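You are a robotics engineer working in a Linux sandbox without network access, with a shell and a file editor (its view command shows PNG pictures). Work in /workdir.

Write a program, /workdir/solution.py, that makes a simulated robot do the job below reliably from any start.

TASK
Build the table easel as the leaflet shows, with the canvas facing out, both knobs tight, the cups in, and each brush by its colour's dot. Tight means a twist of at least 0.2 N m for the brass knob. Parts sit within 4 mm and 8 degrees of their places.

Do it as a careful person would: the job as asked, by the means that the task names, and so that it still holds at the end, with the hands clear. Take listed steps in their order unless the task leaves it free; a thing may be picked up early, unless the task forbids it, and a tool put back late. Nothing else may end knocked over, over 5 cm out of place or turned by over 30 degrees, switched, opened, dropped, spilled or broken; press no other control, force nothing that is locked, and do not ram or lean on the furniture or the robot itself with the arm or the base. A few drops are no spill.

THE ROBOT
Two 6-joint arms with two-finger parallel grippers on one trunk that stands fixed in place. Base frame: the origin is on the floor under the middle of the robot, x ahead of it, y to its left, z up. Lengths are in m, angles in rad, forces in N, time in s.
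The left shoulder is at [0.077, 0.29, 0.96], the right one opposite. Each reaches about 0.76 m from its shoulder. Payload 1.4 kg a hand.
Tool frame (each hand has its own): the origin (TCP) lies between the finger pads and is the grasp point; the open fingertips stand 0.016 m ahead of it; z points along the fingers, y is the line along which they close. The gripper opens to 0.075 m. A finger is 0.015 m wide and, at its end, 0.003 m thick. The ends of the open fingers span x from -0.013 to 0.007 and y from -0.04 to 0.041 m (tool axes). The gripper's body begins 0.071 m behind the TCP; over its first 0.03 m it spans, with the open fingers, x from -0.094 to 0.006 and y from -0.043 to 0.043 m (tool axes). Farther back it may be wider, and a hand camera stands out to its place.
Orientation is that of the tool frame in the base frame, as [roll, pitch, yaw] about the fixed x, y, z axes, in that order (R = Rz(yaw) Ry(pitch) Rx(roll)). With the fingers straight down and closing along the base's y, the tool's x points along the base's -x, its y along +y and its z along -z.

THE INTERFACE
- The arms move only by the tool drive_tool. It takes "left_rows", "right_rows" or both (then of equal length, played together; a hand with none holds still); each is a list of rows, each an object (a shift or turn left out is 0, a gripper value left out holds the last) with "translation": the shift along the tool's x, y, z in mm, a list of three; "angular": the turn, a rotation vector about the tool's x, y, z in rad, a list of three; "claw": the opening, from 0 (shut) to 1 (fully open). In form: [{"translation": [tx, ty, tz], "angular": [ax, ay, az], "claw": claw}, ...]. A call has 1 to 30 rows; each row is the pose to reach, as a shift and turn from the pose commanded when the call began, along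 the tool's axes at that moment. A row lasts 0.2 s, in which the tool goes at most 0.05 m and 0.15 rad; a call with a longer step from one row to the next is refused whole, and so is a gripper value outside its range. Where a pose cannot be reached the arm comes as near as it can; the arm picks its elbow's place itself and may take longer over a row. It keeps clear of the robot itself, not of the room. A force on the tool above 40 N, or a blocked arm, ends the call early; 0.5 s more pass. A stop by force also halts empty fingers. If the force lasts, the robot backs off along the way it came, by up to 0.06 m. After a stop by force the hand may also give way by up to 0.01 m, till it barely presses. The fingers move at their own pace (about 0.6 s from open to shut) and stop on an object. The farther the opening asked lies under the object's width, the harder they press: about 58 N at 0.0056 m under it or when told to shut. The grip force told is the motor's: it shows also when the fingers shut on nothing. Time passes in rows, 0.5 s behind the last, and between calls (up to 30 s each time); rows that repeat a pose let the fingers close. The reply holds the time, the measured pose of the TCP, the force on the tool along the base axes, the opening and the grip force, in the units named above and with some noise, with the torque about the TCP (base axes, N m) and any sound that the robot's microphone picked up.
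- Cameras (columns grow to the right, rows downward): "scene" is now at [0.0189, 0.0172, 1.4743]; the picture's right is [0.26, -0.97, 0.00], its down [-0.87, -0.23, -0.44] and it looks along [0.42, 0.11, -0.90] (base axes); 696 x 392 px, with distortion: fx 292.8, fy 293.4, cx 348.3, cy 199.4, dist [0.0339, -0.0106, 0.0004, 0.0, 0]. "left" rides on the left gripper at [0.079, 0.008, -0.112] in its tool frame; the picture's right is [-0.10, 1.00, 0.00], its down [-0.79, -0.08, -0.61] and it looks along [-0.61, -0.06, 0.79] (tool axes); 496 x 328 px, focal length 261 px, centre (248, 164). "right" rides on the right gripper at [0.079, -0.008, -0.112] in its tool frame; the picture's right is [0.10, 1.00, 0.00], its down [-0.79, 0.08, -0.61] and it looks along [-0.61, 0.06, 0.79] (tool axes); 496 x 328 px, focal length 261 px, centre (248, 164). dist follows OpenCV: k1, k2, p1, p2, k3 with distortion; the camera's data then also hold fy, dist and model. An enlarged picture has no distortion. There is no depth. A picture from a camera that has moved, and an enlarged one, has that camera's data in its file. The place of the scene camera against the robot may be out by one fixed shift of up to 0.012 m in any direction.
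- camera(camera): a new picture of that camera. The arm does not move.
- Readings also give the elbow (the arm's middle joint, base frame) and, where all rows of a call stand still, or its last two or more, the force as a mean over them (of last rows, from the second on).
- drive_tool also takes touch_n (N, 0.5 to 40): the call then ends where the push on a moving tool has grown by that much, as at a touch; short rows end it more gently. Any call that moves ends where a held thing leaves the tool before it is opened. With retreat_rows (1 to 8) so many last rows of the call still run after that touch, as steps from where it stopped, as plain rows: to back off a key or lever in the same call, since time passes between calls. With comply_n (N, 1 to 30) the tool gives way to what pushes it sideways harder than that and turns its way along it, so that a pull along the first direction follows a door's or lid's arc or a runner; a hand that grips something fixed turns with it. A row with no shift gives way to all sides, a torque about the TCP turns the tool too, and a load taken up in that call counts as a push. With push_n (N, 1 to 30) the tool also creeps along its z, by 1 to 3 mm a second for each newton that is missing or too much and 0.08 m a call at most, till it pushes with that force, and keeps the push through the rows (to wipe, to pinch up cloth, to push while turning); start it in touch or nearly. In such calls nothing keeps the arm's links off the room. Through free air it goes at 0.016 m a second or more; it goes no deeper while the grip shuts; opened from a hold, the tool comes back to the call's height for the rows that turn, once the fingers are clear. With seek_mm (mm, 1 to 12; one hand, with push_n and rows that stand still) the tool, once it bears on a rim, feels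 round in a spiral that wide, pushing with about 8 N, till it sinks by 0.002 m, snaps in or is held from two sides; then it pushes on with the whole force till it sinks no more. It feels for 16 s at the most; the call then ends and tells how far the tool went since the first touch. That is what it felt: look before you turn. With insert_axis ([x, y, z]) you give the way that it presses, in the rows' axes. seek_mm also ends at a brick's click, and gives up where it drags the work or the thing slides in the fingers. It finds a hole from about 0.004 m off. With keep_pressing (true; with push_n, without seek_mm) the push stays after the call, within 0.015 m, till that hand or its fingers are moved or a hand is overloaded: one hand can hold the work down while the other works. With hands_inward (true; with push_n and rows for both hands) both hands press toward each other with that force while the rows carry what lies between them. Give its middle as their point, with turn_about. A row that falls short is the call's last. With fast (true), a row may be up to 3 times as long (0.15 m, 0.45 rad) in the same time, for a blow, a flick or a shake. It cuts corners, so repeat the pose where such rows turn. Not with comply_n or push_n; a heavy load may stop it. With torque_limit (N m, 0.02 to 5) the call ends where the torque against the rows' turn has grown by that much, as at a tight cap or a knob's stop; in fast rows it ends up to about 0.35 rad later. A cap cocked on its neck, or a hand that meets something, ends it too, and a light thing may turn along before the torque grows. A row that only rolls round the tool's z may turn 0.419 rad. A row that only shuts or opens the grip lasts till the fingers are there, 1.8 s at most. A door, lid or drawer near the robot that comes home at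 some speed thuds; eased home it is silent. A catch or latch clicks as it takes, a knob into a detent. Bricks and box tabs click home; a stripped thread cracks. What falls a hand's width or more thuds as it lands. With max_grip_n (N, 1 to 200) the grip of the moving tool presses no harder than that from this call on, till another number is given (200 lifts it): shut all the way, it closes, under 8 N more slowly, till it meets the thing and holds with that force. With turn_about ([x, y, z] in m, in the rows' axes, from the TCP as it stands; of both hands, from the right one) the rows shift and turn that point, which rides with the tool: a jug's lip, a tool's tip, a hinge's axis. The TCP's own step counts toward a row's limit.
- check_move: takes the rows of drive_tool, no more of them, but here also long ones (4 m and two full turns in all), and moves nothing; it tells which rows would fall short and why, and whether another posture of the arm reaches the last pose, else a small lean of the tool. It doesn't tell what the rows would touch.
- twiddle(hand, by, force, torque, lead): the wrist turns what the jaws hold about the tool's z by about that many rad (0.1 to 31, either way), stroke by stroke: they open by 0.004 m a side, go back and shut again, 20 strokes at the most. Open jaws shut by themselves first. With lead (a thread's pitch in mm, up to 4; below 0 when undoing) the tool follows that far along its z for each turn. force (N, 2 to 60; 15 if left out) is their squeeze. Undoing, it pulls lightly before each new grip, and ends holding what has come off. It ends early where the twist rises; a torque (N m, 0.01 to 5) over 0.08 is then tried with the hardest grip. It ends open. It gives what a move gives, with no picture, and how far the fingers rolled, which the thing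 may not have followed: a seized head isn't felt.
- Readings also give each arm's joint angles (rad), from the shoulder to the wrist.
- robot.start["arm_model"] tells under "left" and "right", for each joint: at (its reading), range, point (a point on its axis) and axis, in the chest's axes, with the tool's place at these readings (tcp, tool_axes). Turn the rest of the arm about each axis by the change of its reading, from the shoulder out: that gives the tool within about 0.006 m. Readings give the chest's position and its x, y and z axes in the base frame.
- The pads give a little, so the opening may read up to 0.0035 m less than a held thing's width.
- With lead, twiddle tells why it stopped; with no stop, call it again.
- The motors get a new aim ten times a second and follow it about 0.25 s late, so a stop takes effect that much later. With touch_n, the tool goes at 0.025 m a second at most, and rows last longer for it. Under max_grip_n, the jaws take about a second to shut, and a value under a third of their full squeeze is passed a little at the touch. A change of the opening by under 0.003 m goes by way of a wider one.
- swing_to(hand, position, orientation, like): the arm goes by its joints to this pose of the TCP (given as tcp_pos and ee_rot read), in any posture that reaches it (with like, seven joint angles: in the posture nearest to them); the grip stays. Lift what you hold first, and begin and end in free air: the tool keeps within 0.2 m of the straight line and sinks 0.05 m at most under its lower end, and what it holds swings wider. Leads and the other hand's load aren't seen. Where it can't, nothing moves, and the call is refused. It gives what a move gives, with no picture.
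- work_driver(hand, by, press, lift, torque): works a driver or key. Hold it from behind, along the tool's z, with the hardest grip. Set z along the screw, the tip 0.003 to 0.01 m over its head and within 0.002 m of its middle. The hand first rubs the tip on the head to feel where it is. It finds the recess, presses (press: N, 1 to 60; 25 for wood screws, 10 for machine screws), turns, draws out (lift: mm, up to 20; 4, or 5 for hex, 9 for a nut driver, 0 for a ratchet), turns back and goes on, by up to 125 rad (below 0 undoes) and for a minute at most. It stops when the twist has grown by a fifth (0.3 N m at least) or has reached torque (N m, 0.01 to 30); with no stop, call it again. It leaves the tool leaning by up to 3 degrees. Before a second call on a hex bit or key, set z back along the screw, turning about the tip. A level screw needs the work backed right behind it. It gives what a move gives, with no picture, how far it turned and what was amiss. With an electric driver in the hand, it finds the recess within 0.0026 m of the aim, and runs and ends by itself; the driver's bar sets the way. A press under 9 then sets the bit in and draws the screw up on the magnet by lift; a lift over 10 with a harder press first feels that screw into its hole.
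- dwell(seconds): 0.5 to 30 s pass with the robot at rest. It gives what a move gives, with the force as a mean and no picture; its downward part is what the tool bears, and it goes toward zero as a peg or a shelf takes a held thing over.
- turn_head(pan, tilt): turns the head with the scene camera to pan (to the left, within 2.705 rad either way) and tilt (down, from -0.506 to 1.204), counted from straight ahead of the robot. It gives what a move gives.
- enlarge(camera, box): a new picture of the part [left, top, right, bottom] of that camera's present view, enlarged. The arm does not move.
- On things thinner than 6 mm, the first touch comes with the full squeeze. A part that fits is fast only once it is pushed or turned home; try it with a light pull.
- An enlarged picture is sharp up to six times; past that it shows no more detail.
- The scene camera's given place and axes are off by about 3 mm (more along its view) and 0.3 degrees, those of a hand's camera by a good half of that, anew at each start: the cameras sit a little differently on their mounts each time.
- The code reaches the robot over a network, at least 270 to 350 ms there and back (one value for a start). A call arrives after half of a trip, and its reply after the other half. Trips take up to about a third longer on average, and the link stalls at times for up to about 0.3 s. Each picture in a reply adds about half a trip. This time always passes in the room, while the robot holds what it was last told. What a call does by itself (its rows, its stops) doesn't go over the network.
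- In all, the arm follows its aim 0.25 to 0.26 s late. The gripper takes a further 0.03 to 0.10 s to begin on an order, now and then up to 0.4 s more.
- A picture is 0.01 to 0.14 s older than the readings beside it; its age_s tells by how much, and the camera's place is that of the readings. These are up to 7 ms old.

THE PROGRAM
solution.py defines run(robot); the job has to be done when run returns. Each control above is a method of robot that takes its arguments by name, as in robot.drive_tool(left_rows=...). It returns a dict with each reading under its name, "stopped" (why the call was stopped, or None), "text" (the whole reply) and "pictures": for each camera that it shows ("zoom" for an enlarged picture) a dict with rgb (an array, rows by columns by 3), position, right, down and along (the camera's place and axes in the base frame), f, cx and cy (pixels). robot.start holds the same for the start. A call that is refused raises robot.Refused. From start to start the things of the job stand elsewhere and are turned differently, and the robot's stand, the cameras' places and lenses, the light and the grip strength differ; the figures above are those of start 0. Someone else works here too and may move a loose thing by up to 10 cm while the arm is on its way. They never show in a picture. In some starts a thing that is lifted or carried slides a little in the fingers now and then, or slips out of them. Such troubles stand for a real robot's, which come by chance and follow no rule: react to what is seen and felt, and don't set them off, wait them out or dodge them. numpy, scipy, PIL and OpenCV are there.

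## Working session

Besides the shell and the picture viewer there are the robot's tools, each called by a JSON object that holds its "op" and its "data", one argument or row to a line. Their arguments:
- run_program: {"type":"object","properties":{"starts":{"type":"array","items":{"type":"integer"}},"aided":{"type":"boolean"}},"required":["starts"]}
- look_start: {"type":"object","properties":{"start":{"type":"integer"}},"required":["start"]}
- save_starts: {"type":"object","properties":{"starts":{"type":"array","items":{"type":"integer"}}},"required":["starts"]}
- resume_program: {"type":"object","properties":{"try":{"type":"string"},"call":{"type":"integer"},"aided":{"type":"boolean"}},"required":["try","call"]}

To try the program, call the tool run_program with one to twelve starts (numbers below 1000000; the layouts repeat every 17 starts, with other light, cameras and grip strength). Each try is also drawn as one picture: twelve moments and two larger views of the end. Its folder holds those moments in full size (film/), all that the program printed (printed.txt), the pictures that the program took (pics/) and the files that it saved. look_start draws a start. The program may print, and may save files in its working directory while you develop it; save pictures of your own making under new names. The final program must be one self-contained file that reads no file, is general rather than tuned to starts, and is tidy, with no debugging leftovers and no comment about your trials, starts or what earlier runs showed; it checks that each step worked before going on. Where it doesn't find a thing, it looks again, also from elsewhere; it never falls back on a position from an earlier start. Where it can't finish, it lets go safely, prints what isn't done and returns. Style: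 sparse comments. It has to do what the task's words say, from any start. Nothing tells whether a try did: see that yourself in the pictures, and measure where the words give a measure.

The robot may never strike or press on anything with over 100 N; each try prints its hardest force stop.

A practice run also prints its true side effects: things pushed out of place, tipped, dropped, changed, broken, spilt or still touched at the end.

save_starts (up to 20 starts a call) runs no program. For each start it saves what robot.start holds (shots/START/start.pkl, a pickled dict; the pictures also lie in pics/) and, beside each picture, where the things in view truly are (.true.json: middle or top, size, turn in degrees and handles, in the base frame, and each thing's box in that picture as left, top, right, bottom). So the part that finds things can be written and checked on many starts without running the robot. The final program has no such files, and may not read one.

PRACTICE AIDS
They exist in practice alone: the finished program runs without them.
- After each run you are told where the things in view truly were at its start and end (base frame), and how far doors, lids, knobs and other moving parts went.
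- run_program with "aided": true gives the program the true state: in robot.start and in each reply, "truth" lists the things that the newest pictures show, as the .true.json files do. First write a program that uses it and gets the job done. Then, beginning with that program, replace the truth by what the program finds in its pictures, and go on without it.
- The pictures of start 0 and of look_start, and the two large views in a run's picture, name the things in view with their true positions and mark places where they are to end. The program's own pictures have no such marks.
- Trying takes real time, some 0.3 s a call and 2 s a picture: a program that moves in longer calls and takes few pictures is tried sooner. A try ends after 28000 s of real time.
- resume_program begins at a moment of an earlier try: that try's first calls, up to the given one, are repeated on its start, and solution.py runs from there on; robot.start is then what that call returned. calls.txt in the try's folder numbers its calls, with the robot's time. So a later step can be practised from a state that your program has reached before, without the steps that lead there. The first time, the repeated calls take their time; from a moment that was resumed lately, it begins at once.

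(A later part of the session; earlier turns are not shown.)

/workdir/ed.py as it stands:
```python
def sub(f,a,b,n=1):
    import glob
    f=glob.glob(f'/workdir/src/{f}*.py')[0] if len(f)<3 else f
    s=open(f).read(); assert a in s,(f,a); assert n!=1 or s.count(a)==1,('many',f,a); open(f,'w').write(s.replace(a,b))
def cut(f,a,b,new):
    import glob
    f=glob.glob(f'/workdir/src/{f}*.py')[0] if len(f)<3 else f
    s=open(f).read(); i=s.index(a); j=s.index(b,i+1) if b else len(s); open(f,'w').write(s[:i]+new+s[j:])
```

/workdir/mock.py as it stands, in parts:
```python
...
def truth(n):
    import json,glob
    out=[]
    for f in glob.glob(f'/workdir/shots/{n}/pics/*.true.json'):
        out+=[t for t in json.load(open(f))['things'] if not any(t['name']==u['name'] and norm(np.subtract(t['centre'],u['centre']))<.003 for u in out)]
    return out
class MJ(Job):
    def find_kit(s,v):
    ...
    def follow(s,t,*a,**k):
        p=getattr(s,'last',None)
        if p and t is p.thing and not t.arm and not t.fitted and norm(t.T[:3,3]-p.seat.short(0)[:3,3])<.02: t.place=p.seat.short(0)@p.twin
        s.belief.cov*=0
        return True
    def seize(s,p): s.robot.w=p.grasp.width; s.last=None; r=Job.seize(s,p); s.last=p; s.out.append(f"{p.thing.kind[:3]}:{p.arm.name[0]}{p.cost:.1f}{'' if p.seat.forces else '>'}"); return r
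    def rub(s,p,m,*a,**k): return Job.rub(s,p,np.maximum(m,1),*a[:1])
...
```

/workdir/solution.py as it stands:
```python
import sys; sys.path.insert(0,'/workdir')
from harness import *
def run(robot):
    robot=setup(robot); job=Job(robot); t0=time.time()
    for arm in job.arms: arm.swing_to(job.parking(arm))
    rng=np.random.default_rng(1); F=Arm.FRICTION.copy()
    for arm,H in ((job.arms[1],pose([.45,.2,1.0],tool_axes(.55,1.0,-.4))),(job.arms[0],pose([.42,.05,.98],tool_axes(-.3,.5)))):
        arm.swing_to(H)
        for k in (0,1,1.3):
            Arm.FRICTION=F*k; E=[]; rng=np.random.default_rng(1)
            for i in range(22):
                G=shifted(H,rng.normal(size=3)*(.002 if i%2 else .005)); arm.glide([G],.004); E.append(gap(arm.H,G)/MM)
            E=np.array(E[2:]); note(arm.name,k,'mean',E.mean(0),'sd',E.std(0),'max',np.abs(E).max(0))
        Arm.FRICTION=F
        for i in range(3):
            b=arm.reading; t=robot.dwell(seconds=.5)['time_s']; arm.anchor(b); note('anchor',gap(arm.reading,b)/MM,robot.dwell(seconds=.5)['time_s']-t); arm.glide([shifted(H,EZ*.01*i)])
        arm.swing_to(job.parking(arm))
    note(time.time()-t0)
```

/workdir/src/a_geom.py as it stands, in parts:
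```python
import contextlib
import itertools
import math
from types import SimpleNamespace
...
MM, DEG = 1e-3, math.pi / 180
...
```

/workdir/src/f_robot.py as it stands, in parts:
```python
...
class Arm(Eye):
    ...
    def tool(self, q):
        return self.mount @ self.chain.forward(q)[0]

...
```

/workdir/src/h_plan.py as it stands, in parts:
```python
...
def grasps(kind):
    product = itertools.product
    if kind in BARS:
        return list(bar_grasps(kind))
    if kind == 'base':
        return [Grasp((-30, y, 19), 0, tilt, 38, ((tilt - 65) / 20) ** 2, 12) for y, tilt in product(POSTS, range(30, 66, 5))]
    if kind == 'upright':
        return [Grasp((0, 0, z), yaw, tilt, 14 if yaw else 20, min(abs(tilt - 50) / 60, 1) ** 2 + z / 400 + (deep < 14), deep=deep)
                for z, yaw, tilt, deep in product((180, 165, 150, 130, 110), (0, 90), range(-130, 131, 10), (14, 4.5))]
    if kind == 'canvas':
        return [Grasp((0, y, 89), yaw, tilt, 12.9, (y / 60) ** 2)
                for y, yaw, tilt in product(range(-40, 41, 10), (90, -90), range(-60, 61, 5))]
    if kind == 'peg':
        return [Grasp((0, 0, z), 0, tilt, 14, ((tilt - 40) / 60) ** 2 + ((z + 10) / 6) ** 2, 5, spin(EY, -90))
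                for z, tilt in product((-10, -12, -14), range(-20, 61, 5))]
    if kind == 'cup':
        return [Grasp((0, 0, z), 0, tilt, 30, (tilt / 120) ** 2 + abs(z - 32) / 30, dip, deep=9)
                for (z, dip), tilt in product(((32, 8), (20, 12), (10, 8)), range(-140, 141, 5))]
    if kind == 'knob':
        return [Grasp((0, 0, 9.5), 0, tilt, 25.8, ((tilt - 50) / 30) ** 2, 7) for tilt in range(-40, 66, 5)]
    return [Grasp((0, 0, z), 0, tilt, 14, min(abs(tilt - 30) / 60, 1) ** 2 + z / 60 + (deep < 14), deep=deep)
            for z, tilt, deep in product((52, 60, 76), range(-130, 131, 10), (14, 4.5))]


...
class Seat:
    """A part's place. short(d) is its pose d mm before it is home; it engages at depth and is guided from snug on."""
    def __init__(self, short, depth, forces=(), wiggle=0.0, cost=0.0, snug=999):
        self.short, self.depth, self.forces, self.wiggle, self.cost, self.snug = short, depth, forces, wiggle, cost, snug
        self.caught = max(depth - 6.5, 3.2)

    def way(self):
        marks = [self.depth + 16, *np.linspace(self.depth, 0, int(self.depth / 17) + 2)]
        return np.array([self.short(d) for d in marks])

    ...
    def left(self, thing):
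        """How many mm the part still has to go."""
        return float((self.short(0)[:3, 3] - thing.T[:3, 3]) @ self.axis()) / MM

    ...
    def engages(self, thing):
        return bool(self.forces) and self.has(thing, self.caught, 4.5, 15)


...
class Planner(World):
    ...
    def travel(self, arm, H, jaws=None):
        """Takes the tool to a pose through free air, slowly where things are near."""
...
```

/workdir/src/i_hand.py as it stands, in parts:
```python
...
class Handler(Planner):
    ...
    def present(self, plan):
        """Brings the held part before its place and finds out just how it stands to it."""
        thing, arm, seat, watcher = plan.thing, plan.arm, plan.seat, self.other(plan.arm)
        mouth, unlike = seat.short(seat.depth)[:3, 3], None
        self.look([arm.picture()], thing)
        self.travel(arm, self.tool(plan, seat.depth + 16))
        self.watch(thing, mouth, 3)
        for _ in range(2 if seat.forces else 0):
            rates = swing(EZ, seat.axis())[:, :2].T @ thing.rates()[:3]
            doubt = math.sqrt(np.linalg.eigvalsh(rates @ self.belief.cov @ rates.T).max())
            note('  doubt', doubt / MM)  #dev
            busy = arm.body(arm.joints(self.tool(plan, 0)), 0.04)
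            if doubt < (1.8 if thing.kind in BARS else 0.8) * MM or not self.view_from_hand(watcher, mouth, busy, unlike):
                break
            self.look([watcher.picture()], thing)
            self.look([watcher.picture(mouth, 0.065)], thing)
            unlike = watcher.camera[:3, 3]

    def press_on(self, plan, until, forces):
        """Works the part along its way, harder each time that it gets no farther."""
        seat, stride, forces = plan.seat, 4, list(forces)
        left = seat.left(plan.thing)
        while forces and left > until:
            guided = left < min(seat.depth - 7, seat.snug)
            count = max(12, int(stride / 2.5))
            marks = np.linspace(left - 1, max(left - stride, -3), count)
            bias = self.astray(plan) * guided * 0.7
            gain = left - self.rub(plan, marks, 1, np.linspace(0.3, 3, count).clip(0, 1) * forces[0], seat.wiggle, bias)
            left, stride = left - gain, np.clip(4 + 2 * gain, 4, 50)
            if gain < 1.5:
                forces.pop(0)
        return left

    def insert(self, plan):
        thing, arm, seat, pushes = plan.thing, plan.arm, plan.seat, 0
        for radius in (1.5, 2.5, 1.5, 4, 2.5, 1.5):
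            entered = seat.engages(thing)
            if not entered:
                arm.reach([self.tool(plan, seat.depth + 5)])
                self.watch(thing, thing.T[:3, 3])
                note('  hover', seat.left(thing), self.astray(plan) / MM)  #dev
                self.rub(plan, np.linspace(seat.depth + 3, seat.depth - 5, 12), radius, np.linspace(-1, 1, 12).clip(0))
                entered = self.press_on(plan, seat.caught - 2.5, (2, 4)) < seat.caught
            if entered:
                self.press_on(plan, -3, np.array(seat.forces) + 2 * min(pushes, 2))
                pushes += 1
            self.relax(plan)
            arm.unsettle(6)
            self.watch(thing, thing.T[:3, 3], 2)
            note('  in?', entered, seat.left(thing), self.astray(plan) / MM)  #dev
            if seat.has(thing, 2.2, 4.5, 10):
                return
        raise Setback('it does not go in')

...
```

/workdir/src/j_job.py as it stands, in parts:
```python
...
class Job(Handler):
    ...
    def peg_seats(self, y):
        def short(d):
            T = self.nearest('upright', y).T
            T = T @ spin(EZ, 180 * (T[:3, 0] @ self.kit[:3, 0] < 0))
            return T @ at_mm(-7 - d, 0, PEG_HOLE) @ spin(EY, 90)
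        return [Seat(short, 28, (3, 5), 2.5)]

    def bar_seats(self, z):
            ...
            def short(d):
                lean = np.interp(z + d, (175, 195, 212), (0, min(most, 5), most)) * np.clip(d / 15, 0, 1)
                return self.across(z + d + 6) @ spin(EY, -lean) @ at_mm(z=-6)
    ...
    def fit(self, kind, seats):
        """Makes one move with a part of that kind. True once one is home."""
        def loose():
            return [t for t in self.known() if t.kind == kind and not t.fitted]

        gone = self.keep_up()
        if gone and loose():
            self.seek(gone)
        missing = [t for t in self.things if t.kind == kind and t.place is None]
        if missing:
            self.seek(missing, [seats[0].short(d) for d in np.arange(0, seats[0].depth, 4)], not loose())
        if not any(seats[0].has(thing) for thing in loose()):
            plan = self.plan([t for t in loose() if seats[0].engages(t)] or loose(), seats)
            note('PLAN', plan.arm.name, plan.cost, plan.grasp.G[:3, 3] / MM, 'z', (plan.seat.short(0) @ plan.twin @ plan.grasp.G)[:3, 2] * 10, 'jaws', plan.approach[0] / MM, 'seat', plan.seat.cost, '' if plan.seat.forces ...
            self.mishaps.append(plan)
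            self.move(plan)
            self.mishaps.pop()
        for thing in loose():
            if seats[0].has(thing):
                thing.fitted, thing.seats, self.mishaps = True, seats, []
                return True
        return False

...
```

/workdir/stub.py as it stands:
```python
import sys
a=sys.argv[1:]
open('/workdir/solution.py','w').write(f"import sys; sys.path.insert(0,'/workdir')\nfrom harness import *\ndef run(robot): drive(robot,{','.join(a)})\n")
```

```bash
cd /workdir && cat > tmp/e2.py <<'EOF'
from ed import *
sub('h',"""        self.caught = max(depth - 6.5, 3.2)

    def way(self):
        marks = [self.depth + 16, *np.linspace(self.depth, 0, int(self.depth / 17) + 2)]
""","""        self.caught, self.start, self.stop = max(depth - 6.5, 3.2), depth + 16, 0

    def stretch(self, start, stop, cost=0.0):
        \"\"\"The same seat, for a grasp that takes the part along a stretch of its way only.\"\"\"
        seat = copy.copy(self)
        seat.start, seat.stop, seat.cost = start, stop, self.cost + cost
        return seat

    def way(self):
        marks = [self.start, *np.linspace(min(self.depth, self.start), self.stop, int(self.depth / 17) + 2)]
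""")
sub('h',"product((-10, -12, -14), range(-20, 61, 5))","product((-10, -12, -14, -16), range(-20, 61, 5))")
sub('j',"""        return [Seat(short, 28, (3, 5), 2.5)]
""","""        seat = Seat(short, 28, (3, 5), 2.5)
        return [seat, seat.stretch(seat.start, 14, 2.0)]
""")
sub('j',"""            plan = self.plan([t for t in loose() if seats[0].engages(t)] or loose(), seats)
""","""            begun = [t for t in loose() if seats[0].engages(t)]
            rest = [seat.stretch(seat.left(t), 0) for t in begun for seat in seats]
            plan = self.plan(begun or loose(), rest or seats)
""")
sub('i',"max(left - stride, -3), count)","max(left - stride, seat.stop - 3), count)")
sub('i',"self.press_on(plan, -3, np.array","self.press_on(plan, seat.stop or -3, np.array")
sub('i',"if seat.has(thing, 2.2, 4.5, 10):","if seat.has(thing, seat.stop + 2.2, 4.5, 10):")
sub('i',"self.travel(arm, self.tool(plan, seat.depth + 16))","self.travel(arm, self.tool(plan, seat.depth + 16))")
sub('a',"import contextlib\n","import contextlib\nimport copy\n")
sub('mock.py',"""    return out
class MJ""","""    for t in out: t['centre']=list(np.add(t['centre'],[float(os.environ.get('DX',0))*MM,float(os.environ.get('DY',0))*MM,0]))
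    return out
class MJ""")
EOF
./py tmp/e2.py; head -16 src/a_geom.py; grep -h "distance" runs/01[4-7]*/log.txt; grep -h " kit " runs/01[4-7]*/log.txt
(timeout 560 python mock.py 6 6 > tmp/m1.txt 2>&1 & DX=-12 timeout 560 python mock.py 6 1 8  > tmp/m2.txt 2>&1; wait); cat tmp/m1.txt tmp/m2.txt
```

```text
import contextlib
import copy
import itertools
import math
from types import SimpleNamespace

import cv2
import numpy as np
from scipy.linalg import block_diag
from scipy.spatial import ConvexHull
from devlog import note, keep_view, check  #dev

MM, DEG = 1e-3, math.pi / 180
EX, EY, EZ = np.eye(3)


#36 distance 428.30
#36 distance 565.60
#62 distance 558.19
#36 distance 462.43
#36 distance 476.77
#5 kit 0.82 [518.0 94.3 741.7] 0.00
#5 kit 0.76 [467.9 152.6 751.2] -0.12
#5 kit 0.73 [413.0 -2.0 744.4] 0.23
#5 kit 0.79 [562.3 3.4 744.2] 0.03
#5 kit 0.81 [467.8 -3.8 744.3] 0.13
#5 kit 0.76 [467.9 152.6 751.1] -0.14
6 [0.37 0.15] upr:l1.3 upr:l1.4 bra:l1.9 peg:l2.9> peg:l4.6 (20s) peg:l3.0> peg:l4.2 (20s) led:l2.0 can:r1.5 cla:l1.5 rai:l0.8 kno:l1.5 turn:l-84..49/45 kno:l2.0 turn:l-91..42/45 cup:r1.1 cup:r1.1 red:r2.1 yel:r2.1 gre:r1.6 blu:r1.5 calls 711 pics 239 t 1347
#164   route 166
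#287   route 132
#590   route 158
6 [0.37 0.15] upr:l1.3 upr:l1.4 bra:l1.9 peg:l2.9> peg:l4.6 (20s) peg:l3.0> peg:l4.2 (20s) led:l2.0 can:r1.5 cla:l1.5 rai:l0.8 kno:l1.5 turn:l-84..49/45 kno:l2.0 turn:l-91..42/45 cup:r1.1 cup:r1.1 red:r2.1 yel:r2.1 gre:r1.6 blu:r1.5 calls 711 pics 239 t 1347
#164   route 166
#287   route 132
#590   route 158
6 [0.358 0.15 ] upr:l1.3 upr:l1.4 bra:l1.9 peg:l2.9> peg:l4.8 (19s) peg:r2.6> peg:r5.0 (27s) led:l2.0 can:r1.5 cla:l1.4 rai:l0.8 kno:l1.5 turn:l-84..49/45 kno:r4.1> kno:l1.5 (32s) turn:l-91..42/45 cup:r1.1 cup:l1.0 red:r2.0 yel:r2.1 gre:r1.5 blu:r1.5 calls 752 pics 246 t 1422
#56   route 129
#263   route 144
#294   route 150
#596   route 264
1 [0.408 0.   ] upr:r1.3 upr:r1.2 bra:l3.1 peg:r2.6> peg:r2.5 (13s) peg:r2.6> peg:r2.2 (13s) led:l2.1 can:r1.6 cla:l2.4> cla:l1.3 (32s) rai:l0.9 kno:r1.5 turn:l-91..42/45 kno:r1.5 turn:r-42..91/45 cup:r1.1 cup:r1.1 red:r1.9 yel:r1.8 gre:r1.5 blu:r1.5 calls 750 pics 246 t 1435
#172   route 139
#383   route 184
#570   route 191
#577   route 145
8 [0.408 0.05 ] upr:r1.3 upr:r1.3 bra:l2.0 peg:r2.6> peg:r2.4 (14s) peg:r2.6> peg:r2.2 (15s) led:l2.0 can:r1.5 cla:l2.3> cla:l1.4 (27s) rai:l0.8 kno:l1.6 turn:l-84..49/45 kno:r1.7 turn:r-35..98/45 cup:r1.0 cup:r1.1 red:r2.0 yel:r1.9 gre:r1.5 blu:r1.5 calls 741 pics 246 t 1408
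#171   route 168
#268   route 157
#372   route 121
#678   route 134
```

```bash
cd /workdir && cat > tmp/e3.py <<'EOF'
from ed import *
sub('mock.py',"t.place=p.seat.short(0)@p.twin","t.place=p.seat.short(max(p.seat.stop-2,0))@p.twin")
sub('mock.py',"""{'' if p.seat.forces else '>'}")""","""{'' if p.seat.forces else '>'}{'~'*bool(p.seat.stop)}")""")
sub('j',"'' if plan.seat.forces else 'STAGE')","plan.seat.stop if plan.seat.forces else 'STAGE')")
EOF
./py tmp/e3.py
(timeout 560 python mock.py 6 > tmp/m1.txt 2>&1 & DX=-14 timeout 560 python mock.py 6 6  > tmp/m2.txt 2>&1; wait); cat tmp/m1.txt | head -24; head -3 tmp/m2.txt
```

```text
6 [0.37 0.15] upr:l1.3 upr:l1.4 bra:l1.9 peg:l2.9> peg:l4.6~ peg:l1.7 (23s) peg:l3.0> peg:l4.2~ peg:l1.9 (21s) led:l2.0 can:r1.5 cla:l1.5 rai:l0.8 kno:l1.5 turn:l-84..49/45 kno:l2.0 turn:l-91..42/45 cup:r1.1 cup:r1.1 red:r2.1 yel:r2.1 gre:r1.6 blu:r1.5 calls 749 pics 251 t 1414
#27 PLAN left 1.27 [-1.7 0.0 131.0] z [8.7 0.0 -5.0] jaws 36.00 seat 0.00 0
#27   route 71
#34   route 0
#55 PLAN left 1.36 [-1.7 0.0 131.0] z [8.7 0.0 -5.0] jaws 36.00 seat 0.00 0
#56   route 23
#63   route 0
#84 PLAN left 1.92 [-2.7 22.8 18.5] z [2.0 -2.6 -9.4] jaws 49.56 seat 0.00 0
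#85   route 84
#92   route 11
#119 PLAN left 2.90 [-11.4 0.0 -11.0] z [0.0 0.9 -10.0] jaws 30.00 seat 0.05 STAGE
#120   route 35
#127   route 71
#138 PLAN left 4.61 [-11.9 0.0 -15.2] z [2.6 -6.8 -6.8] jaws 30.00 seat 2.00 14
#138   route 0
#145   route 0
#164 PLAN left 1.66 [-10.0 0.0 -18.4] z [6.4 -5.4 -5.4] jaws 30.00 seat 0.00 0
#164   route 42
#181 PLAN left 3.04 [-11.4 0.0 -11.0] z [-0.0 -0.9 -10.0] jaws 30.00 seat 0.01 STAGE
#182   route 82
#189   route 6
#200 PLAN left 4.16 [-12.0 0.0 -14.4] z [3.4 6.6 -6.6] jaws 30.00 seat 2.00 14
#207   route 3
#226 PLAN left 1.92 [-10.0 0.0 -18.4] z [6.4 5.4 -5.4] jaws 30.00 seat 0.00 0
6 [0.356 0.15 ] upr:l1.3 upr:l1.4 bra:l1.9 peg:l2.9> peg:l4.8~ peg:l4.3 (21s) peg:l3.0> peg:l4.6~ peg:l4.7 (19s) led:l2.0 can:r1.5 cla:l1.4 rai:l0.8 kno:l1.5 turn:l-84..49/45 kno:r4.1> kno:l1.5 (33s) turn:l-91..42/45 cup:r1.1 cup:r1.2 red:r2.1 yel:r2.1 gre:r1.5 blu:r1.5 calls 776 pics 258 t 1458
#328   route 171
#662   route 194
```

```bash
cd /workdir && python stub.py 0 99 && cat solution.py && rm -rf tmp/src_run20 && cp -r src tmp/src_run20; df -h /workdir | tail -1; du -sh runs
```

```text
import sys; sys.path.insert(0,'/workdir')
from harness import *
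def run(robot): drive(robot,0,99)
/dev/vda        252G  4.3G   77G   6% /
2.9G	runs
```

{"op": "run_program", "data": {
  "starts": [23,18,22,19],
  "aided": true
}}

```text
start 23: the program ran to its end; ended at 123 s after 82 calls; force stops 0; side effects: none; picture: runs/020_start23/film.png
truly, at the start (base frame, m): easel upright middle [0.44, -0.04, 0.863], turned -90.0 degrees; ledge peg middle [0.244, -0.07, 0.756], turned -90.0 degrees; easel upright middle [0.37, -0.04, 0.863], turned -90.0 degrees; ledge peg middle [0.244, -0.13, 0.756], turned -90.0 degrees; bottom brace middle [0.34, 0.34, 0.765], turned 0.0 degrees; canvas ledge middle [0.34, 0.404, 0.771], turned 0.0 degrees; canvas clamp middle [0.34, 0.487, 0.761], turned -180.0 degrees; top rail middle [0.34, 0.54, 0.764], turned 0.0 degrees; painted canvas middle [0.45, -0.175, 0.799], turned -90.0 degrees; dipping cup middle [0.3, -0.065, 0.769], turned -90.0 degrees; dipping cup middle [0.3, -0.127, 0.769], turned -90.0 degrees; red stencil brush middle [0.375, -0.195, 0.802], turned -90.0 degrees; yellow stencil brush middle [0.375, -0.105, 0.802], turned -90.0 degrees; green stencil brush middle [0.375, -0.24, 0.802], turned -90.0 degrees; blue stencil brush middle [0.375, -0.15, 0.802], turned -90.0 degrees; brass knob middle [0.215, -0.219, 0.756], turned -99.0 degrees
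truly, at the end (base frame, m): easel upright middle [0.44, -0.04, 0.863], turned -90.0 degrees; ledge peg middle [0.244, -0.07, 0.756], turned -90.0 degrees; easel upright middle [0.369, 0.22, 0.868], turned -90.0 degrees; ledge peg middle [0.244, -0.13, 0.756], turned -90.0 degrees; bottom brace middle [0.34, 0.34, 0.765], turned 0.0 degrees; canvas ledge middle [0.34, 0.404, 0.771], turned 0.0 degrees; canvas clamp middle [0.34, 0.487, 0.761], turned -180.0 degrees; top rail middle [0.34, 0.54, 0.764], turned 0.0 degrees; dipping cup middle [0.3, -0.065, 0.769], turned -90.0 degrees; dipping cup middle [0.3, -0.127, 0.769], turned -90.0 degrees; brass knob middle [0.215, -0.219, 0.756], turned -99.0 degrees; brass knob middle [0.277, -0.363, 0.747], turned 178.0 degrees; easel base middle [0.34, 0.15, 0.763], turned -90.0 degrees; green work board middle [0.34, 0.15, 0.754], turned -90.0 degrees; leaflet middle [0.648, 0.417, 0.873], turned -90.0 degrees

start 18: the program ran to its end; ended at 145 s after 92 calls; force stops 0; side effects: none; picture: runs/020_start18/film.png
truly, at the start (base frame, m): easel upright middle [0.49, -0.19, 0.863], turned -90.0 degrees; ledge peg middle [0.294, -0.22, 0.756], turned -90.0 degrees; easel upright middle [0.42, -0.19, 0.863], turned -90.0 degrees; ledge peg middle [0.294, -0.28, 0.756], turned -90.0 degrees; bottom brace middle [0.39, 0.19, 0.765], turned 0.0 degrees; canvas ledge middle [0.39, 0.254, 0.771], turned 0.0 degrees; canvas clamp middle [0.39, 0.337, 0.761], turned -180.0 degrees; top rail middle [0.39, 0.39, 0.764], turned 0.0 degrees; painted canvas middle [0.5, -0.325, 0.799], turned -90.0 degrees; dipping cup middle [0.355, -0.194, 0.769], turned 82.0 degrees; dipping cup middle [0.35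, -0.277, 0.769], turned -90.0 degrees; red stencil brush middle [0.425, -0.345, 0.802], turned -90.0 degrees; yellow stencil brush middle [0.425, -0.255, 0.802], turned -90.0 degrees; green stencil brush middle [0.425, -0.39, 0.802], turned -90.0 degrees; blue stencil brush middle [0.425, -0.3, 0.802], turned -90.0 degrees; brass knob middle [0.385, -0.322, 0.756], turned 100.0 degrees
truly, at the end (base frame, m): easel upright middle [0.49, -0.19, 0.863], turned -90.0 degrees; ledge peg middle [0.294, -0.22, 0.756], turned -90.0 degrees; easel upright middle [0.419, 0.07, 0.868], turned -90.0 degrees; ledge peg middle [0.294, -0.28, 0.756], turned -90.0 degrees; bottom brace middle [0.39, 0.19, 0.765], turned 0.0 degrees; canvas ledge middle [0.39, 0.254, 0.771], turned 0.0 degrees; canvas clamp middle [0.39, 0.337, 0.761], turned 180.0 degrees; top rail middle [0.39, 0.39, 0.764], turned 0.0 degrees; painted canvas middle [0.5, -0.325, 0.799], turned -90.0 degrees; dipping cup middle [0.355, -0.194, 0.769], turned 82.0 degrees; dipping cup middle [0.35, -0.277, 0.769], turned -90.0 degrees; brass knob middle [0.385, -0.322, 0.756], turned 99.0 degrees; easel base middle [0.39, 0.0, 0.763], turned -90.0 degrees; green work board middle [0.39, 0.0, 0.754], turned -90.0 degrees; leaflet middle [0.696, 0.255, 0.873], turned -87.0 degrees

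start 22: the program ran to its end; ended at 341 s after 198 calls; force stops 0; side effects: none; picture: runs/020_start22/film.png
truly, at the start (base frame, m): easel upright middle [0.54, -0.19, 0.863], turned -90.0 degrees; ledge peg middle [0.344, -0.22, 0.756], turned -90.0 degrees; easel upright middle [0.47, -0.19, 0.863], turned -90.0 degrees; ledge peg middle [0.344, -0.28, 0.756], turned -90.0 degrees; bottom brace middle [0.44, 0.19, 0.765], turned 0.0 degrees; canvas ledge middle [0.44, 0.254, 0.771], turned 0.0 degrees; canvas clamp middle [0.48, 0.334, 0.761], turned 1.0 degrees; top rail middle [0.44, 0.39, 0.764], turned 0.0 degrees; painted canvas middle [0.55, -0.325, 0.799], turned -90.0 degrees; dipping cup middle [0.256, -0.177, 0.755], turned 88.0 degrees; dipping cup middle [0.414, -0.224, 0.769], turned 79.0 degrees; red stencil brush middle [0.475, -0.345, 0.802], turned -90.0 degrees; yellow stencil brush middle [0.475, -0.255, 0.802], turned -90.0 degrees; green stencil brush middle [0.475, -0.39, 0.802], turned -90.0 degrees; blue stencil brush middle [0.475, -0.3, 0.802], turned -90.0 degrees; brass knob middle [0.391, -0.322, 0.756], turned -166.0 degrees
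truly, at the end (base frame, m): easel upright middle [0.54, -0.19, 0.863], turned -90.0 degrees; ledge peg middle [0.344, -0.22, 0.756], turned -90.0 degrees; easel upright middle [0.47, 0.07, 0.868], turned -90.0 degrees; ledge peg middle [0.344, -0.28, 0.756], turned -90.0 degrees; bottom brace middle [0.44, 0.19, 0.765], turned 0.0 degrees; canvas ledge middle [0.44, 0.254, 0.771], turned 0.0 degrees; canvas clamp middle [0.48, 0.334, 0.761], turned 1.0 degrees; top rail middle [0.44, 0.39, 0.764], turned 0.0 degrees; painted canvas middle [0.55, -0.325, 0.799], turned -90.0 degrees; dipping cup middle [0.256, -0.177, 0.755], turned 88.0 degrees; dipping cup middle [0.414, -0.224, 0.769], turned 79.0 degrees; brass knob middle [0.391, -0.322, 0.756], turned -166.0 degrees; easel base middle [0.44, 0.0, 0.763], turned -90.0 degrees; green work board middle [0.44, 0.0, 0.754], turned -90.0 degrees; leaflet middle [0.771, 0.318, 0.873], turned -103.0 degrees
left upright: it does not go in

start 19: the program ran to its end; ended at 211 s after 118 calls; force stops 0; side effects: easel nut1 on the floor; picture: runs/020_start19/film.png
truly, at the start (base frame, m): easel upright middle [0.64, -0.19, 0.863], turned -90.0 degrees; ledge peg middle [0.444, -0.22, 0.756], turned -90.0 degrees; easel upright middle [0.57, -0.19, 0.863], turned -90.0 degrees; ledge peg middle [0.444, -0.28, 0.756], turned -90.0 degrees; bottom brace middle [0.54, 0.19, 0.765], turned 0.0 degrees; canvas ledge middle [0.54, 0.254, 0.771], turned 0.0 degrees; canvas clamp middle [0.54, 0.337, 0.761], turned -180.0 degrees; top rail middle [0.54, 0.39, 0.764], turned 0.0 degrees; painted canvas middle [0.65, -0.325, 0.799], turned -90.0 degrees; dipping cup middle [0.401, -0.171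, 0.769], turned 61.0 degrees; dipping cup middle [0.5, -0.277, 0.769], turned -90.0 degrees; red stencil brush middle [0.575, -0.345, 0.802], turned -90.0 degrees; yellow stencil brush middle [0.575, -0.255, 0.802], turned -90.0 degrees; green stencil brush middle [0.575, -0.39, 0.802], turned -90.0 degrees; blue stencil brush middle [0.575, -0.3, 0.802], turned -90.0 degrees; brass knob middle [0.378, -0.361, 0.749], turned 124.0 degrees
truly, at the end (base frame, m): easel upright middle [0.605, -0.195, 0.863], turned -91.0 degrees; ledge peg middle [0.411, -0.222, 0.756], turned -90.0 degrees; easel upright middle [0.537, 0.066, 0.868], turned -91.0 degrees; ledge peg middle [0.411, -0.283, 0.756], turned -90.0 degrees; bottom brace middle [0.513, 0.187, 0.765], turned -1.0 degrees; canvas ledge middle [0.514, 0.251, 0.771], turned -1.0 degrees; canvas clamp middle [0.516, 0.334, 0.761], turned 179.0 degrees; top rail middle [0.517, 0.387, 0.764], turned -1.0 degrees; painted canvas middle [0.614, -0.329, 0.799], turned -91.0 degrees; dipping cup middle [0.367, -0.173, 0.769], turned 61.0 degrees; dipping cup middle [0.466, -0.28, 0.769], turned -90.0 degrees; green stencil brush middle [0.538, -0.394, 0.802], turned -91.0 degrees; easel base middle [0.506, -0.004, 0.763], turned -91.0 degrees; green work board middle [0.507, -0.004, 0.754], turned -91.0 degrees; leaflet middle [0.852, 0.343, 0.873], turned -80.0 degrees
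```

```bash
cd /workdir; for k in 23 18 19; do echo == $k; tail -12 runs/020_start$k/log.txt; done; echo; grep -vE "orient|true|reach" runs/020_start22/log.txt | sed -n '/STEP 1/,$p' | cut -c1-200 | head -120
```

```text
== 23
#82   follow upright l107:0.99/0.1 s68:0.77/-0.4 col 0.94 x2 1.45 [0.5 -0.3 1.2 -3.6 -7.3 2.5]
#82      true [-1.0 70.0 119.0] err [1.5 0.3 0.8] tilt 0.3/0 dyaw 1.3
#82 RESULT upright [1.0 0.6 0.8 3.7 -4.7 21.7]
#82 CRASH Traceback (most recent call last):
  File "/workdir/harness.py", line 69, in drive
    checkpoint(job,robot,k); note('STEP',k,name,'real',round(time.time()-t0),'cpu',round(time.process_time()))
    ~~~~~~~~~~^^^^^^^^^^^^^
  File "/workdir/harness.py", line 51, in checkpoint
    attach(job,None); pickle.dump((job,robot.n),open(f'ck{k}.pkl','wb')); attach(job,robot)
                      ~~~~~~~~~~~^^^^^^^^^^^^^^^^^^^^^^^^^^^^^^^^^^^^^^^
AttributeError: Can't get local object 'Job.hole_seats.<locals>.<lambda>'

== 18
#92   follow upright r104:0.91/0.2 s4:0.99/0.0 col 0.75 x2 0.36 [-0.1 -0.3 -0.0 10.5 -0.2 2.4]
#92      true [-1.0 70.0 119.0] err [-0.2 1.1 1.7] tilt 1.0/0 dyaw 0.2
#92 RESULT upright [0.3 2.6 1.7 12.8 -10.6 2.9]
#92 CRASH Traceback (most recent call last):
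  File "/workdir/harness.py", line 69, in drive
    checkpoint(job,robot,k); note('STEP',k,name,'real',round(time.time()-t0),'cpu',round(time.process_time()))
    ~~~~~~~~~~^^^^^^^^^^^^^
  File "/workdir/harness.py", line 51, in checkpoint
    attach(job,None); pickle.dump((job,robot.n),open(f'ck{k}.pkl','wb')); attach(job,robot)
                      ~~~~~~~~~~~^^^^^^^^^^^^^^^^^^^^^^^^^^^^^^^^^^^^^^^
AttributeError: Can't get local object 'Job.hole_seats.<locals>.<lambda>'

== 19
#118   follow upright r104:0.99/0.1 s0:0.00/0.0 col 0.92 x2 0.20 [-0.1 0.2 -0.0 -9.1 -0.2 -0.0]
#118      true [-33.0 66.0 119.0] err [31.6 5.3 1.1] tilt 0.6/0 dyaw 1.1
#118 RESULT upright [0.0 3.0 1.1 7.3 -8.2 3.5]
#118 CRASH Traceback (most recent call last):
  File "/workdir/harness.py", line 69, in drive
    checkpoint(job,robot,k); note('STEP',k,name,'real',round(time.time()-t0),'cpu',round(time.process_time()))
    ~~~~~~~~~~^^^^^^^^^^^^^
  File "/workdir/harness.py", line 51, in checkpoint
    attach(job,None); pickle.dump((job,robot.n),open(f'ck{k}.pkl','wb')); attach(job,robot)
                      ~~~~~~~~~~~^^^^^^^^^^^^^^^^^^^^^^^^^^^^^^^^^^^^^^^
AttributeError: Can't get local object 'Job.hole_seats.<locals>.<lambda>'


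#44 STEP 1 left upright real 102 cpu 16
#45   follow base s391:0.94/-0.5 col 0.99 x2 0.01 [0.0 -0.0 0.0 0.0 0.0 0.0]
#45 PLAN right 1.32 [-1.7 0.0 131.0] z [8.7 0.0 -5.0] jaws 36.00 seat 0.00 0
#45   route 7
#48   follow upright r99:0.92/1.1 col 0.94 x2 2.05 [-0.8 -0.6 0.0 -4.2 0.1 -26.3]
#50   follow upright r97:0.99/-0.0 col 0.69 x2 0.01 [-0.1 -0.0 -0.0 -0.2 0.6 0.0]
#53 gripped 19.00 20.00 54.20 [-0.3 0.6 -0.4]
#54   lift [0.5 -1.3 -0.5 1.7 -0.0 1.7]
#55   follow upright r51:0.99/0.0 col 0.69 x2 0.13 [-0.4 -0.7 0.0 -3.8 3.0 0.6]
#55   route 1
#59   follow upright r51:0.95/0.0 s0:0.00/0.0 col 0.69 x2 0.02 [-0.1 0.2 -0.0 1.4 0.7 -0.0]
#59   doubt 4.95
#62   follow upright l79:0.93/-0.2 col 0.95 x2 1.65 [-0.1 0.4 5.2 5.9 -14.7 0.4]
#63   follow upright l97:0.92/-0.1 col 0.92 x2 0.04 [0.1 -0.1 -0.1 -0.5 -0.7 -2.3]
#63   doubt 2.23
#66   follow upright l52:0.91/0.1 col 0.92 x2 0.04 [-0.1 0.1 0.1 0.8 1.1 0.6]
#67   follow upright l68:0.93/0.9 col 0.88 x2 0.19 [0.1 -0.1 -0.1 -0.3 -0.4 -1.0]
#72   follow upright r52:0.93/-0.0 s0:0.00/0.0 l90:0.86/0.7 col 0.79 x2 0.81 [0.6 0.1 0.8 1.2 -2.7 -0.3]
#72   hover 29.27 [-0.7 -1.9 0.0 -5.7 0.9 -4.3]
#73   rub 17.80 1.00 left 19.34 [1.0 -0.4 0.0 3.4 -2.0 0.1] F [-6.5 -7.1 1.9] lag [2.9 15.9 -7.9 18.4 1.8 -3.5]
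#74   rub 15.34 2.00 left 9.25 [-1.4 0.1 0.0 0.2 6.7 -1.6] F [-2.6 -3.3 -0.3] lag [0.3 5.1 -2.6 35.0 9.7 4.8]
#75   rub 5.25 3.00 left -0.16 [-1.5 0.8 0.0 7.5 12.8 1.7] F [-4.2 -5.7 2.4] lag [3.7 15.2 -2.5 52.4 8.5 1.1]
#76   rub -3.00 3.00 left -0.89 [-0.5 0.0 0.0 5.9 5.1 -0.6] F [-3.6 -4.8 2.4] lag [-1.1 26.3 3.2 41.0 22.8 -2.7]
#77   rub -3.00 6.00 left -0.79 [-0.6 0.8 0.0 2.4 2.0 2.1] F [-2.4 -2.7 5.6] lag [-3.1 42.4 23.7 72.4 42.0 -4.4]
#78   rub -3.00 9.00 left -1.37 [-0.5 2.2 0.0 3.9 2.4 4.6] F [-3.7 -4.4 9.2] lag [-1.4 60.3 37.7 110.0 58.5 -2.7]
#79   rub -1.37 0.00 left 4.25 [1.6 0.5 0.0 3.1 -5.8 0.7] F [-0.6 -0.9 -1.5] lag [0.7 -3.4 -7.9 -10.2 -0.5 -6.3]
#82   follow upright r51:0.95/-0.2 s0:0.00/0.0 l63:0.91/0.8 col 0.79 x2 0.45 [-1.0 1.5 0.1 5.1 4.2 1.1]
#82   in? True 4.48 [-0.1 1.9 0.0 7.2 0.1 2.8]
#83   rub 0.48 5.00 left -0.67 [-1.8 2.7 0.0 6.6 2.7 2.9] F [-3.1 -5.3 4.1] lag [-3.5 35.5 15.7 68.1 34.7 3.6]
#84   rub -3.00 5.00 left -0.87 [-0.2 1.9 0.0 8.1 -3.6 3.1] F [-2.3 -3.2 4.8] lag [-0.1 40.4 7.2 74.2 34.3 -6.0]
#85   rub -3.00 8.00 left -1.06 [-0.9 3.4 0.0 9.6 -1.3 5.8] F [-0.5 -1.1 9.1] lag [-2.5 56.0 31.2 99.2 50.7 -0.3]
#86   rub -3.00 11.00 left -1.31 [-0.6 5.5 0.0 13.4 -2.2 10.7] F [-1.9 -3.6 10.9] lag [-2.3 74.2 42.3 145.5 69.2 -3.5]
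#87   rub -1.31 0.00 left 4.40 [-0.1 3.3 0.0 8.0 -9.7 1.7] F [-1.8 -3.0 -1.9] lag [-2.9 -4.6 -3.2 -21.7 7.7 1.2]
#90   follow upright r51:0.94/-0.0 s0:0.00/0.0 l62:0.89/0.8 col 0.79 x2 0.96 [0.8 1.0 1.1 4.9 3.6 -2.7]
#90   in? True 5.62 [0.0 4.4 0.0 11.8 -5.9 1.4]
#91   rub 1.62 7.00 left 0.30 [0.8 3.7 0.0 16.7 -1.4 -0.3] F [-2.6 -4.0 5.1] lag [4.0 49.8 19.9 103.2 42.4 3.7]
#92   rub -3.00 7.00 left -0.00 [1.5 3.5 0.0 15.5 -6.0 5.2] F [-2.7 -2.1 7.3] lag [-0.5 53.9 18.4 100.7 43.8 -7.9]
#93   rub -3.00 10.00 left 0.02 [1.4 6.6 0.0 23.8 -6.2 13.9] F [-3.0 -3.2 10.5] lag [-0.6 72.7 33.1 141.6 56.1 -4.6]
#94   rub -3.00 13.00 left -0.91 [1.0 6.2 0.0 19.5 -2.2 14.1] F [-2.2 -4.2 11.7] lag [-0.5 87.6 56.2 167.3 80.4 -0.0]
#95   rub -0.91 0.00 left 3.88 [1.5 5.0 0.0 14.4 -10.9 6.3] F [-1.5 -3.4 -1.2] lag [-5.1 -7.9 -2.7 -18.1 8.4 -0.9]
#98   follow upright r51:0.95/0.1 s0:0.00/0.0 l62:0.90/0.5 col 0.79 x2 0.40 [-0.8 0.5 0.3 1.4 8.4 -0.4]
#98   in? True 4.47 [0.1 5.7 0.0 15.9 -2.6 7.8]
#103   follow upright r52:0.93/0.0 s0:0.00/0.0 l93:0.95/0.5 col 0.79 x2 2.42 [-1.0 0.5 -2.2 0.6 3.7 1.4]
#103   hover 27.01 [-1.3 2.4 0.0 7.9 3.2 2.4]
#104   rub 17.80 1.00 left 15.39 [-0.4 3.2 0.0 17.8 2.1 -1.4] F [-1.9 -2.9 -0.9] lag [1.2 9.4 -8.4 29.0 -0.2 12.0]
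#105   rub 11.39 2.00 left 8.40 [-0.3 3.0 0.0 20.5 2.8 -3.1] F [2.1 2.4 1.4] lag [0.7 10.7 -1.0 35.9 8.0 5.5]
#106   rub 4.40 7.00 left -1.00 [-1.7 6.0 0.0 25.3 8.3 5.4] F [-0.3 -1.5 5.5] lag [-1.5 36.7 23.7 104.5 35.1 4.1]
#107   rub -3.00 7.00 left -1.24 [0.2 4.9 0.0 24.7 -2.4 4.6] F [-2.4 -3.3 6.0] lag [-1.0 51.2 18.6 105.4 46.1 -3.5]
#108   rub -3.00 10.00 left -1.07 [-0.3 7.2 0.0 31.5 -4.0 5.0] F [-1.0 -1.3 8.9] lag [-3.3 69.2 38.8 136.0 61.8 7.2]
#109   rub -3.00 13.00 left -1.87 [-0.3 7.5 0.0 32.0 -2.1 14.4] F [-2.5 -2.1 13.1] lag [0.5 89.4 48.1 182.9 72.9 -2.5]
#110   rub -1.87 0.00 left 3.06 [0.0 5.2 0.0 23.9 -5.2 11.1] F [-1.6 -3.0 -1.8] lag [-2.0 -7.3 10.2 -28.3 4.1 -3.6]
#113   follow upright r52:0.93/-0.0 s0:0.00/0.0 l61:0.91/0.5 col 0.79 x2 0.10 [0.0 0.5 0.4 0.7 0.7 -0.2]
#113   in? True 3.44 [-0.0 5.4 0.0 23.2 -4.1 11.0]
#117   follow upright r52:0.93/0.1 s0:0.00/0.0 l90:0.91/0.5 col 0.79 x2 0.25 [0.5 0.2 0.6 0.7 -2.3 1.7]
#117   hover 27.28 [-0.2 0.1 0.0 0.0 2.2 2.0]
#118   rub 17.80 1.00 left 21.96 [1.3 0.2 0.0 2.5 -2.9 -0.5] F [-5.5 -6.4 1.3] lag [0.6 15.2 7.9 5.1 6.4 -1.8]
#119   rub 17.96 2.00 left 22.13 [0.3 -0.6 0.0 -4.2 -4.1 7.7] F [-3.6 -4.1 2.4] lag [-2.0 21.7 6.4 24.3 10.2 -12.4]
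#120   rub 18.13 4.00 left 22.38 [-0.8 0.3 0.0 4.5 -2.1 8.9] F [-2.0 -3.3 5.3] lag [-1.2 40.2 6.2 54.3 21.1 -9.3]
#121   rub 22.38 0.00 left 26.30 [0.9 1.8 0.0 13.7 -15.1 5.5] F [1.2 2.1 -1.1] lag [-3.8 -6.5 -5.8 2.4 6.4 -0.8]
#124   follow upright r51:0.94/-0.1 s0:0.00/0.0 l87:0.87/-0.2 col 0.75 x2 1.24 [-1.5 -0.8 0.9 -4.6 6.8 1.7]
#124   in? False 27.24 [-1.5 1.0 0.0 8.5 -7.0 9.9]
#129   follow upright r52:0.96/-0.1 s0:0.00/0.0 l90:0.94/0.6 col 0.79 x2 0.25 [0.3 0.4 0.2 1.0 -3.5 3.2]
#129   hover 29.37 [-0.8 -0.5 0.0 -2.3 -1.1 5.1]
#130   rub 17.80 1.00 left 23.29 [2.3 0.5 0.0 -1.9 -6.7 3.2] F [-2.5 -3.1 2.5] lag [-1.7 14.0 4.6 9.7 8.1 -8.1]
#131   rub 19.29 2.00 left 23.50 [1.7 -0.1 0.0 -0.2 -7.3 3.1] F [-4.0 -5.7 1.5] lag [-3.0 20.5 -1.2 34.9 14.4 -8.2]
#132   rub 19.50 4.00 left 23.42 [0.1 0.0 0.0 0.8 -2.6 0.0] F [-1.8 -2.9 3.9] lag [-4.3 33.2 11.5 48.2 29.4 -0.7]
#133   rub 23.42 0.00 left 31.06 [4.7 3.0 0.0 11.9 -14.3 -1.6] F [0.4 1.2 -1.4] lag [-0.4 -9.2 2.5 0.1 -3.4 -3.4]
#136   follow upright r51:0.96/-0.1 s0:0.00/0.0 l90:0.92/0.4 col 0.79 x2 0.54 [-1.8 0.4 0.2 -0.7 8.1 4.2]
#136   in? False 31.44 [2.2 3.7 0.0 10.5 -5.0 5.4]
#138   follow upright r51:0.95/-0.1 col 0.69 x2 0.00 [0.0 0.0 0.0 0.1 0.0 0.0]
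#139   route 0
#144   follow upright r51:0.97/0.4 s53:0.57/0.4 l75:0.83/-1.0 col 0.79 x2 4.03 [3.6 -0.2 -1.2 -2.3 -13.8 25.4]
#145   rub -1.00 0.70 left 8.35 [7.5 2.2 0.0 -0.8 -29.3 6.0] F [-5.4 -1.9 6.8] lag [-5.4 18.6 6.9 15.3 8.8 -11.5]
#146   rub 8.35 0.00 left 11.19 [9.0 2.2 0.0 -1.1 -35.5 6.4] F [0.3 -1.3 -1.6] lag [0.4 -3.2 -4.1 -10.8 -3.8 -2.2]
#148 SETBACK left upright it does not go in
#149   follow base s390:0.94/-0.5 col 0.99 x2 0.46 [0.0 -0.2 -0.0 0.0 0.0 0.5]
#149 PLAN left 1.61 [-1.9 0.0 110.7] z [9.4 0.1 -3.4] jaws 36.00 seat 0.00 0
#150   route 48
#153   route 107
#156   follow upright l112:0.86/2.1 col 0.94 x2 14.52 [-0.7 -1.4 -4.1 5.1 52.3 73.4]
#158   follow upright l106:0.90/1.9 col 0.69 x2 3.74 [-3.4 0.4 -1.3 -2.3 -2.6 -10.9]
#160   follow upright l105:0.93/1.3 col 0.69 x2 1.30 [-2.6 0.0 0.1 0.4 3.3 -5.6]
#163 gripped 19.00 20.00 54.30 [-1.1 2.4 -0.1]
#164   lift [1.6 0.4 2.3 -1.5 -0.9 2.6]
#165   follow upright l63:0.97/0.2 col 0.58 x2 15.90 [-5.9 0.7 -5.6 3.2 40.2 -0.9]
#165   route 0
#169   follow upright l63:0.97/0.2 s0:0.00/0.0 col 0.58 x2 0.30 [1.7 -0.0 -0.3 -0.2 -17.1 -0.6]
#169   doubt 3.39
#169   route 3
#172   follow upright r72:0.76/-0.4 col 0.92 x2 1.63 [2.9 -0.2 -0.5 -1.4 -35.4 -6.8]
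#173   follow upright r105:0.95/-0.2 col 0.88 x2 0.35 [0.2 -0.1 -0.1 0.0 -1.0 -7.8]
#173   doubt 1.38
#176   follow upright r71:0.92/-0.3 col 0.95 x2 0.03 [-0.0 -0.1 0.0 -0.4 -0.4 -0.6]
#177   follow upright r109:0.93/0.1 col 0.92 x2 0.68 [-0.1 -0.4 0.3 -1.1 -0.1 -2.4]
#183   follow upright l64:0.98/0.2 s0:0.00/0.0 r144:0.94/0.4 col 0.75 x2 0.22 [-0.2 -0.2 0.1 0.3 0.8 -3.2]
#183   hover 26.95 [0.9 0.8 0.0 1.7 -0.3 0.5]
#184   rub 17.80 1.00 left 16.75 [-0.6 -0.6 0.0 5.4 2.9 1.2] F [2.8 -1.7 -1.6] lag [5.5 2.8 -0.1 8.3 -9.8 -1.6]
#185   rub 12.75 2.00 left 12.15 [1.2 -0.9 0.0 -1.4 -1.8 -1.4] F [1.7 -0.8 -2.1] lag [-1.0 0.8 -1.8 41.2 -8.0 2.5]
#186   rub 8.15 3.00 left 6.31 [0.8 -1.6 0.0 -3.2 0.8 -0.2] F [2.6 -0.8 -1.0] lag [2.3 4.9 3.1 54.3 -13.8 -2.9]
#187   rub -3.00 3.00 left 0.68 [2.4 0.7 0.0 6.9 -6.5 13.1] F [-1.5 0.0 2.3] lag [4.8 14.8 9.0 43.1 -28.5 4.4]
#188   rub -3.00 3.00 left 0.68 [2.7 0.5 0.0 13.1 -9.2 12.7] F [-2.6 0.0 1.3] lag [6.3 15.9 8.7 42.2 -22.7 7.2]
#189   rub -3.00 6.00 left 1.82 [3.5 0.2 0.0 10.8 -12.2 11.4] F [0.9 -2.2 4.2] lag [2.9 36.9 18.1 94.2 -32.0 5.7]
#190   rub -2.18 9.00 left 2.33 [4.8 -0.3 0.0 3.4 -15.5 12.8] F [1.6 -2.0 5.6] lag [0.7 52.3 29.4 149.0 -43.6 2.0]
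#191   rub 2.33 0.00 left 0.26 [2.2 0.1 0.0 5.7 -1.6 5.0] F [-2.3 0.6 -0.2] lag [-0.9 -4.7 -10.8 -17.1 14.5 -0.8]
#194   follow upright l65:0.98/0.2 s0:0.00/0.0 r88:0.91/0.7 col 0.75 x2 1.34 [-1.8 0.6 0.4 2.2 13.3 4.1]
#194   in? True -0.05 [0.4 0.5 0.0 7.5 10.2 10.3]
#198   follow upright l100:1.00/0.2 s65:0.71/-0.2 col 0.94 x2 0.50 [0.1 -0.2 0.5 -6.5 -9.6 -7.3]
#198 RESULT upright [0.4 0.3 0.4 0.9 0.7 3.0]
#198 CRASH Traceback (most recent call last):
  File "/workdir/harness.py", line 69, in drive
    checkpoint(job,robot,k); note('STEP',k,name,'real',round(time.time()-t0),'cpu',round(time.process_time()))
    ~~~~~~~~~~^^^^^^^^^^^^^
  File "/workdir/harness.py", line 51, in checkpoint
    attach(job,None); pickle.dump((job,robot.n),open(f'ck{k}.pkl','wb')); attach(job,robot)
                      ~~~~~~~~~~~^^^^^^^^^^^^^^^^^^^^^^^^^^^^^^^^^^^^^^^
AttributeError: Can't get local object 'Job.hole_seats.<locals>.<lambda>'
```

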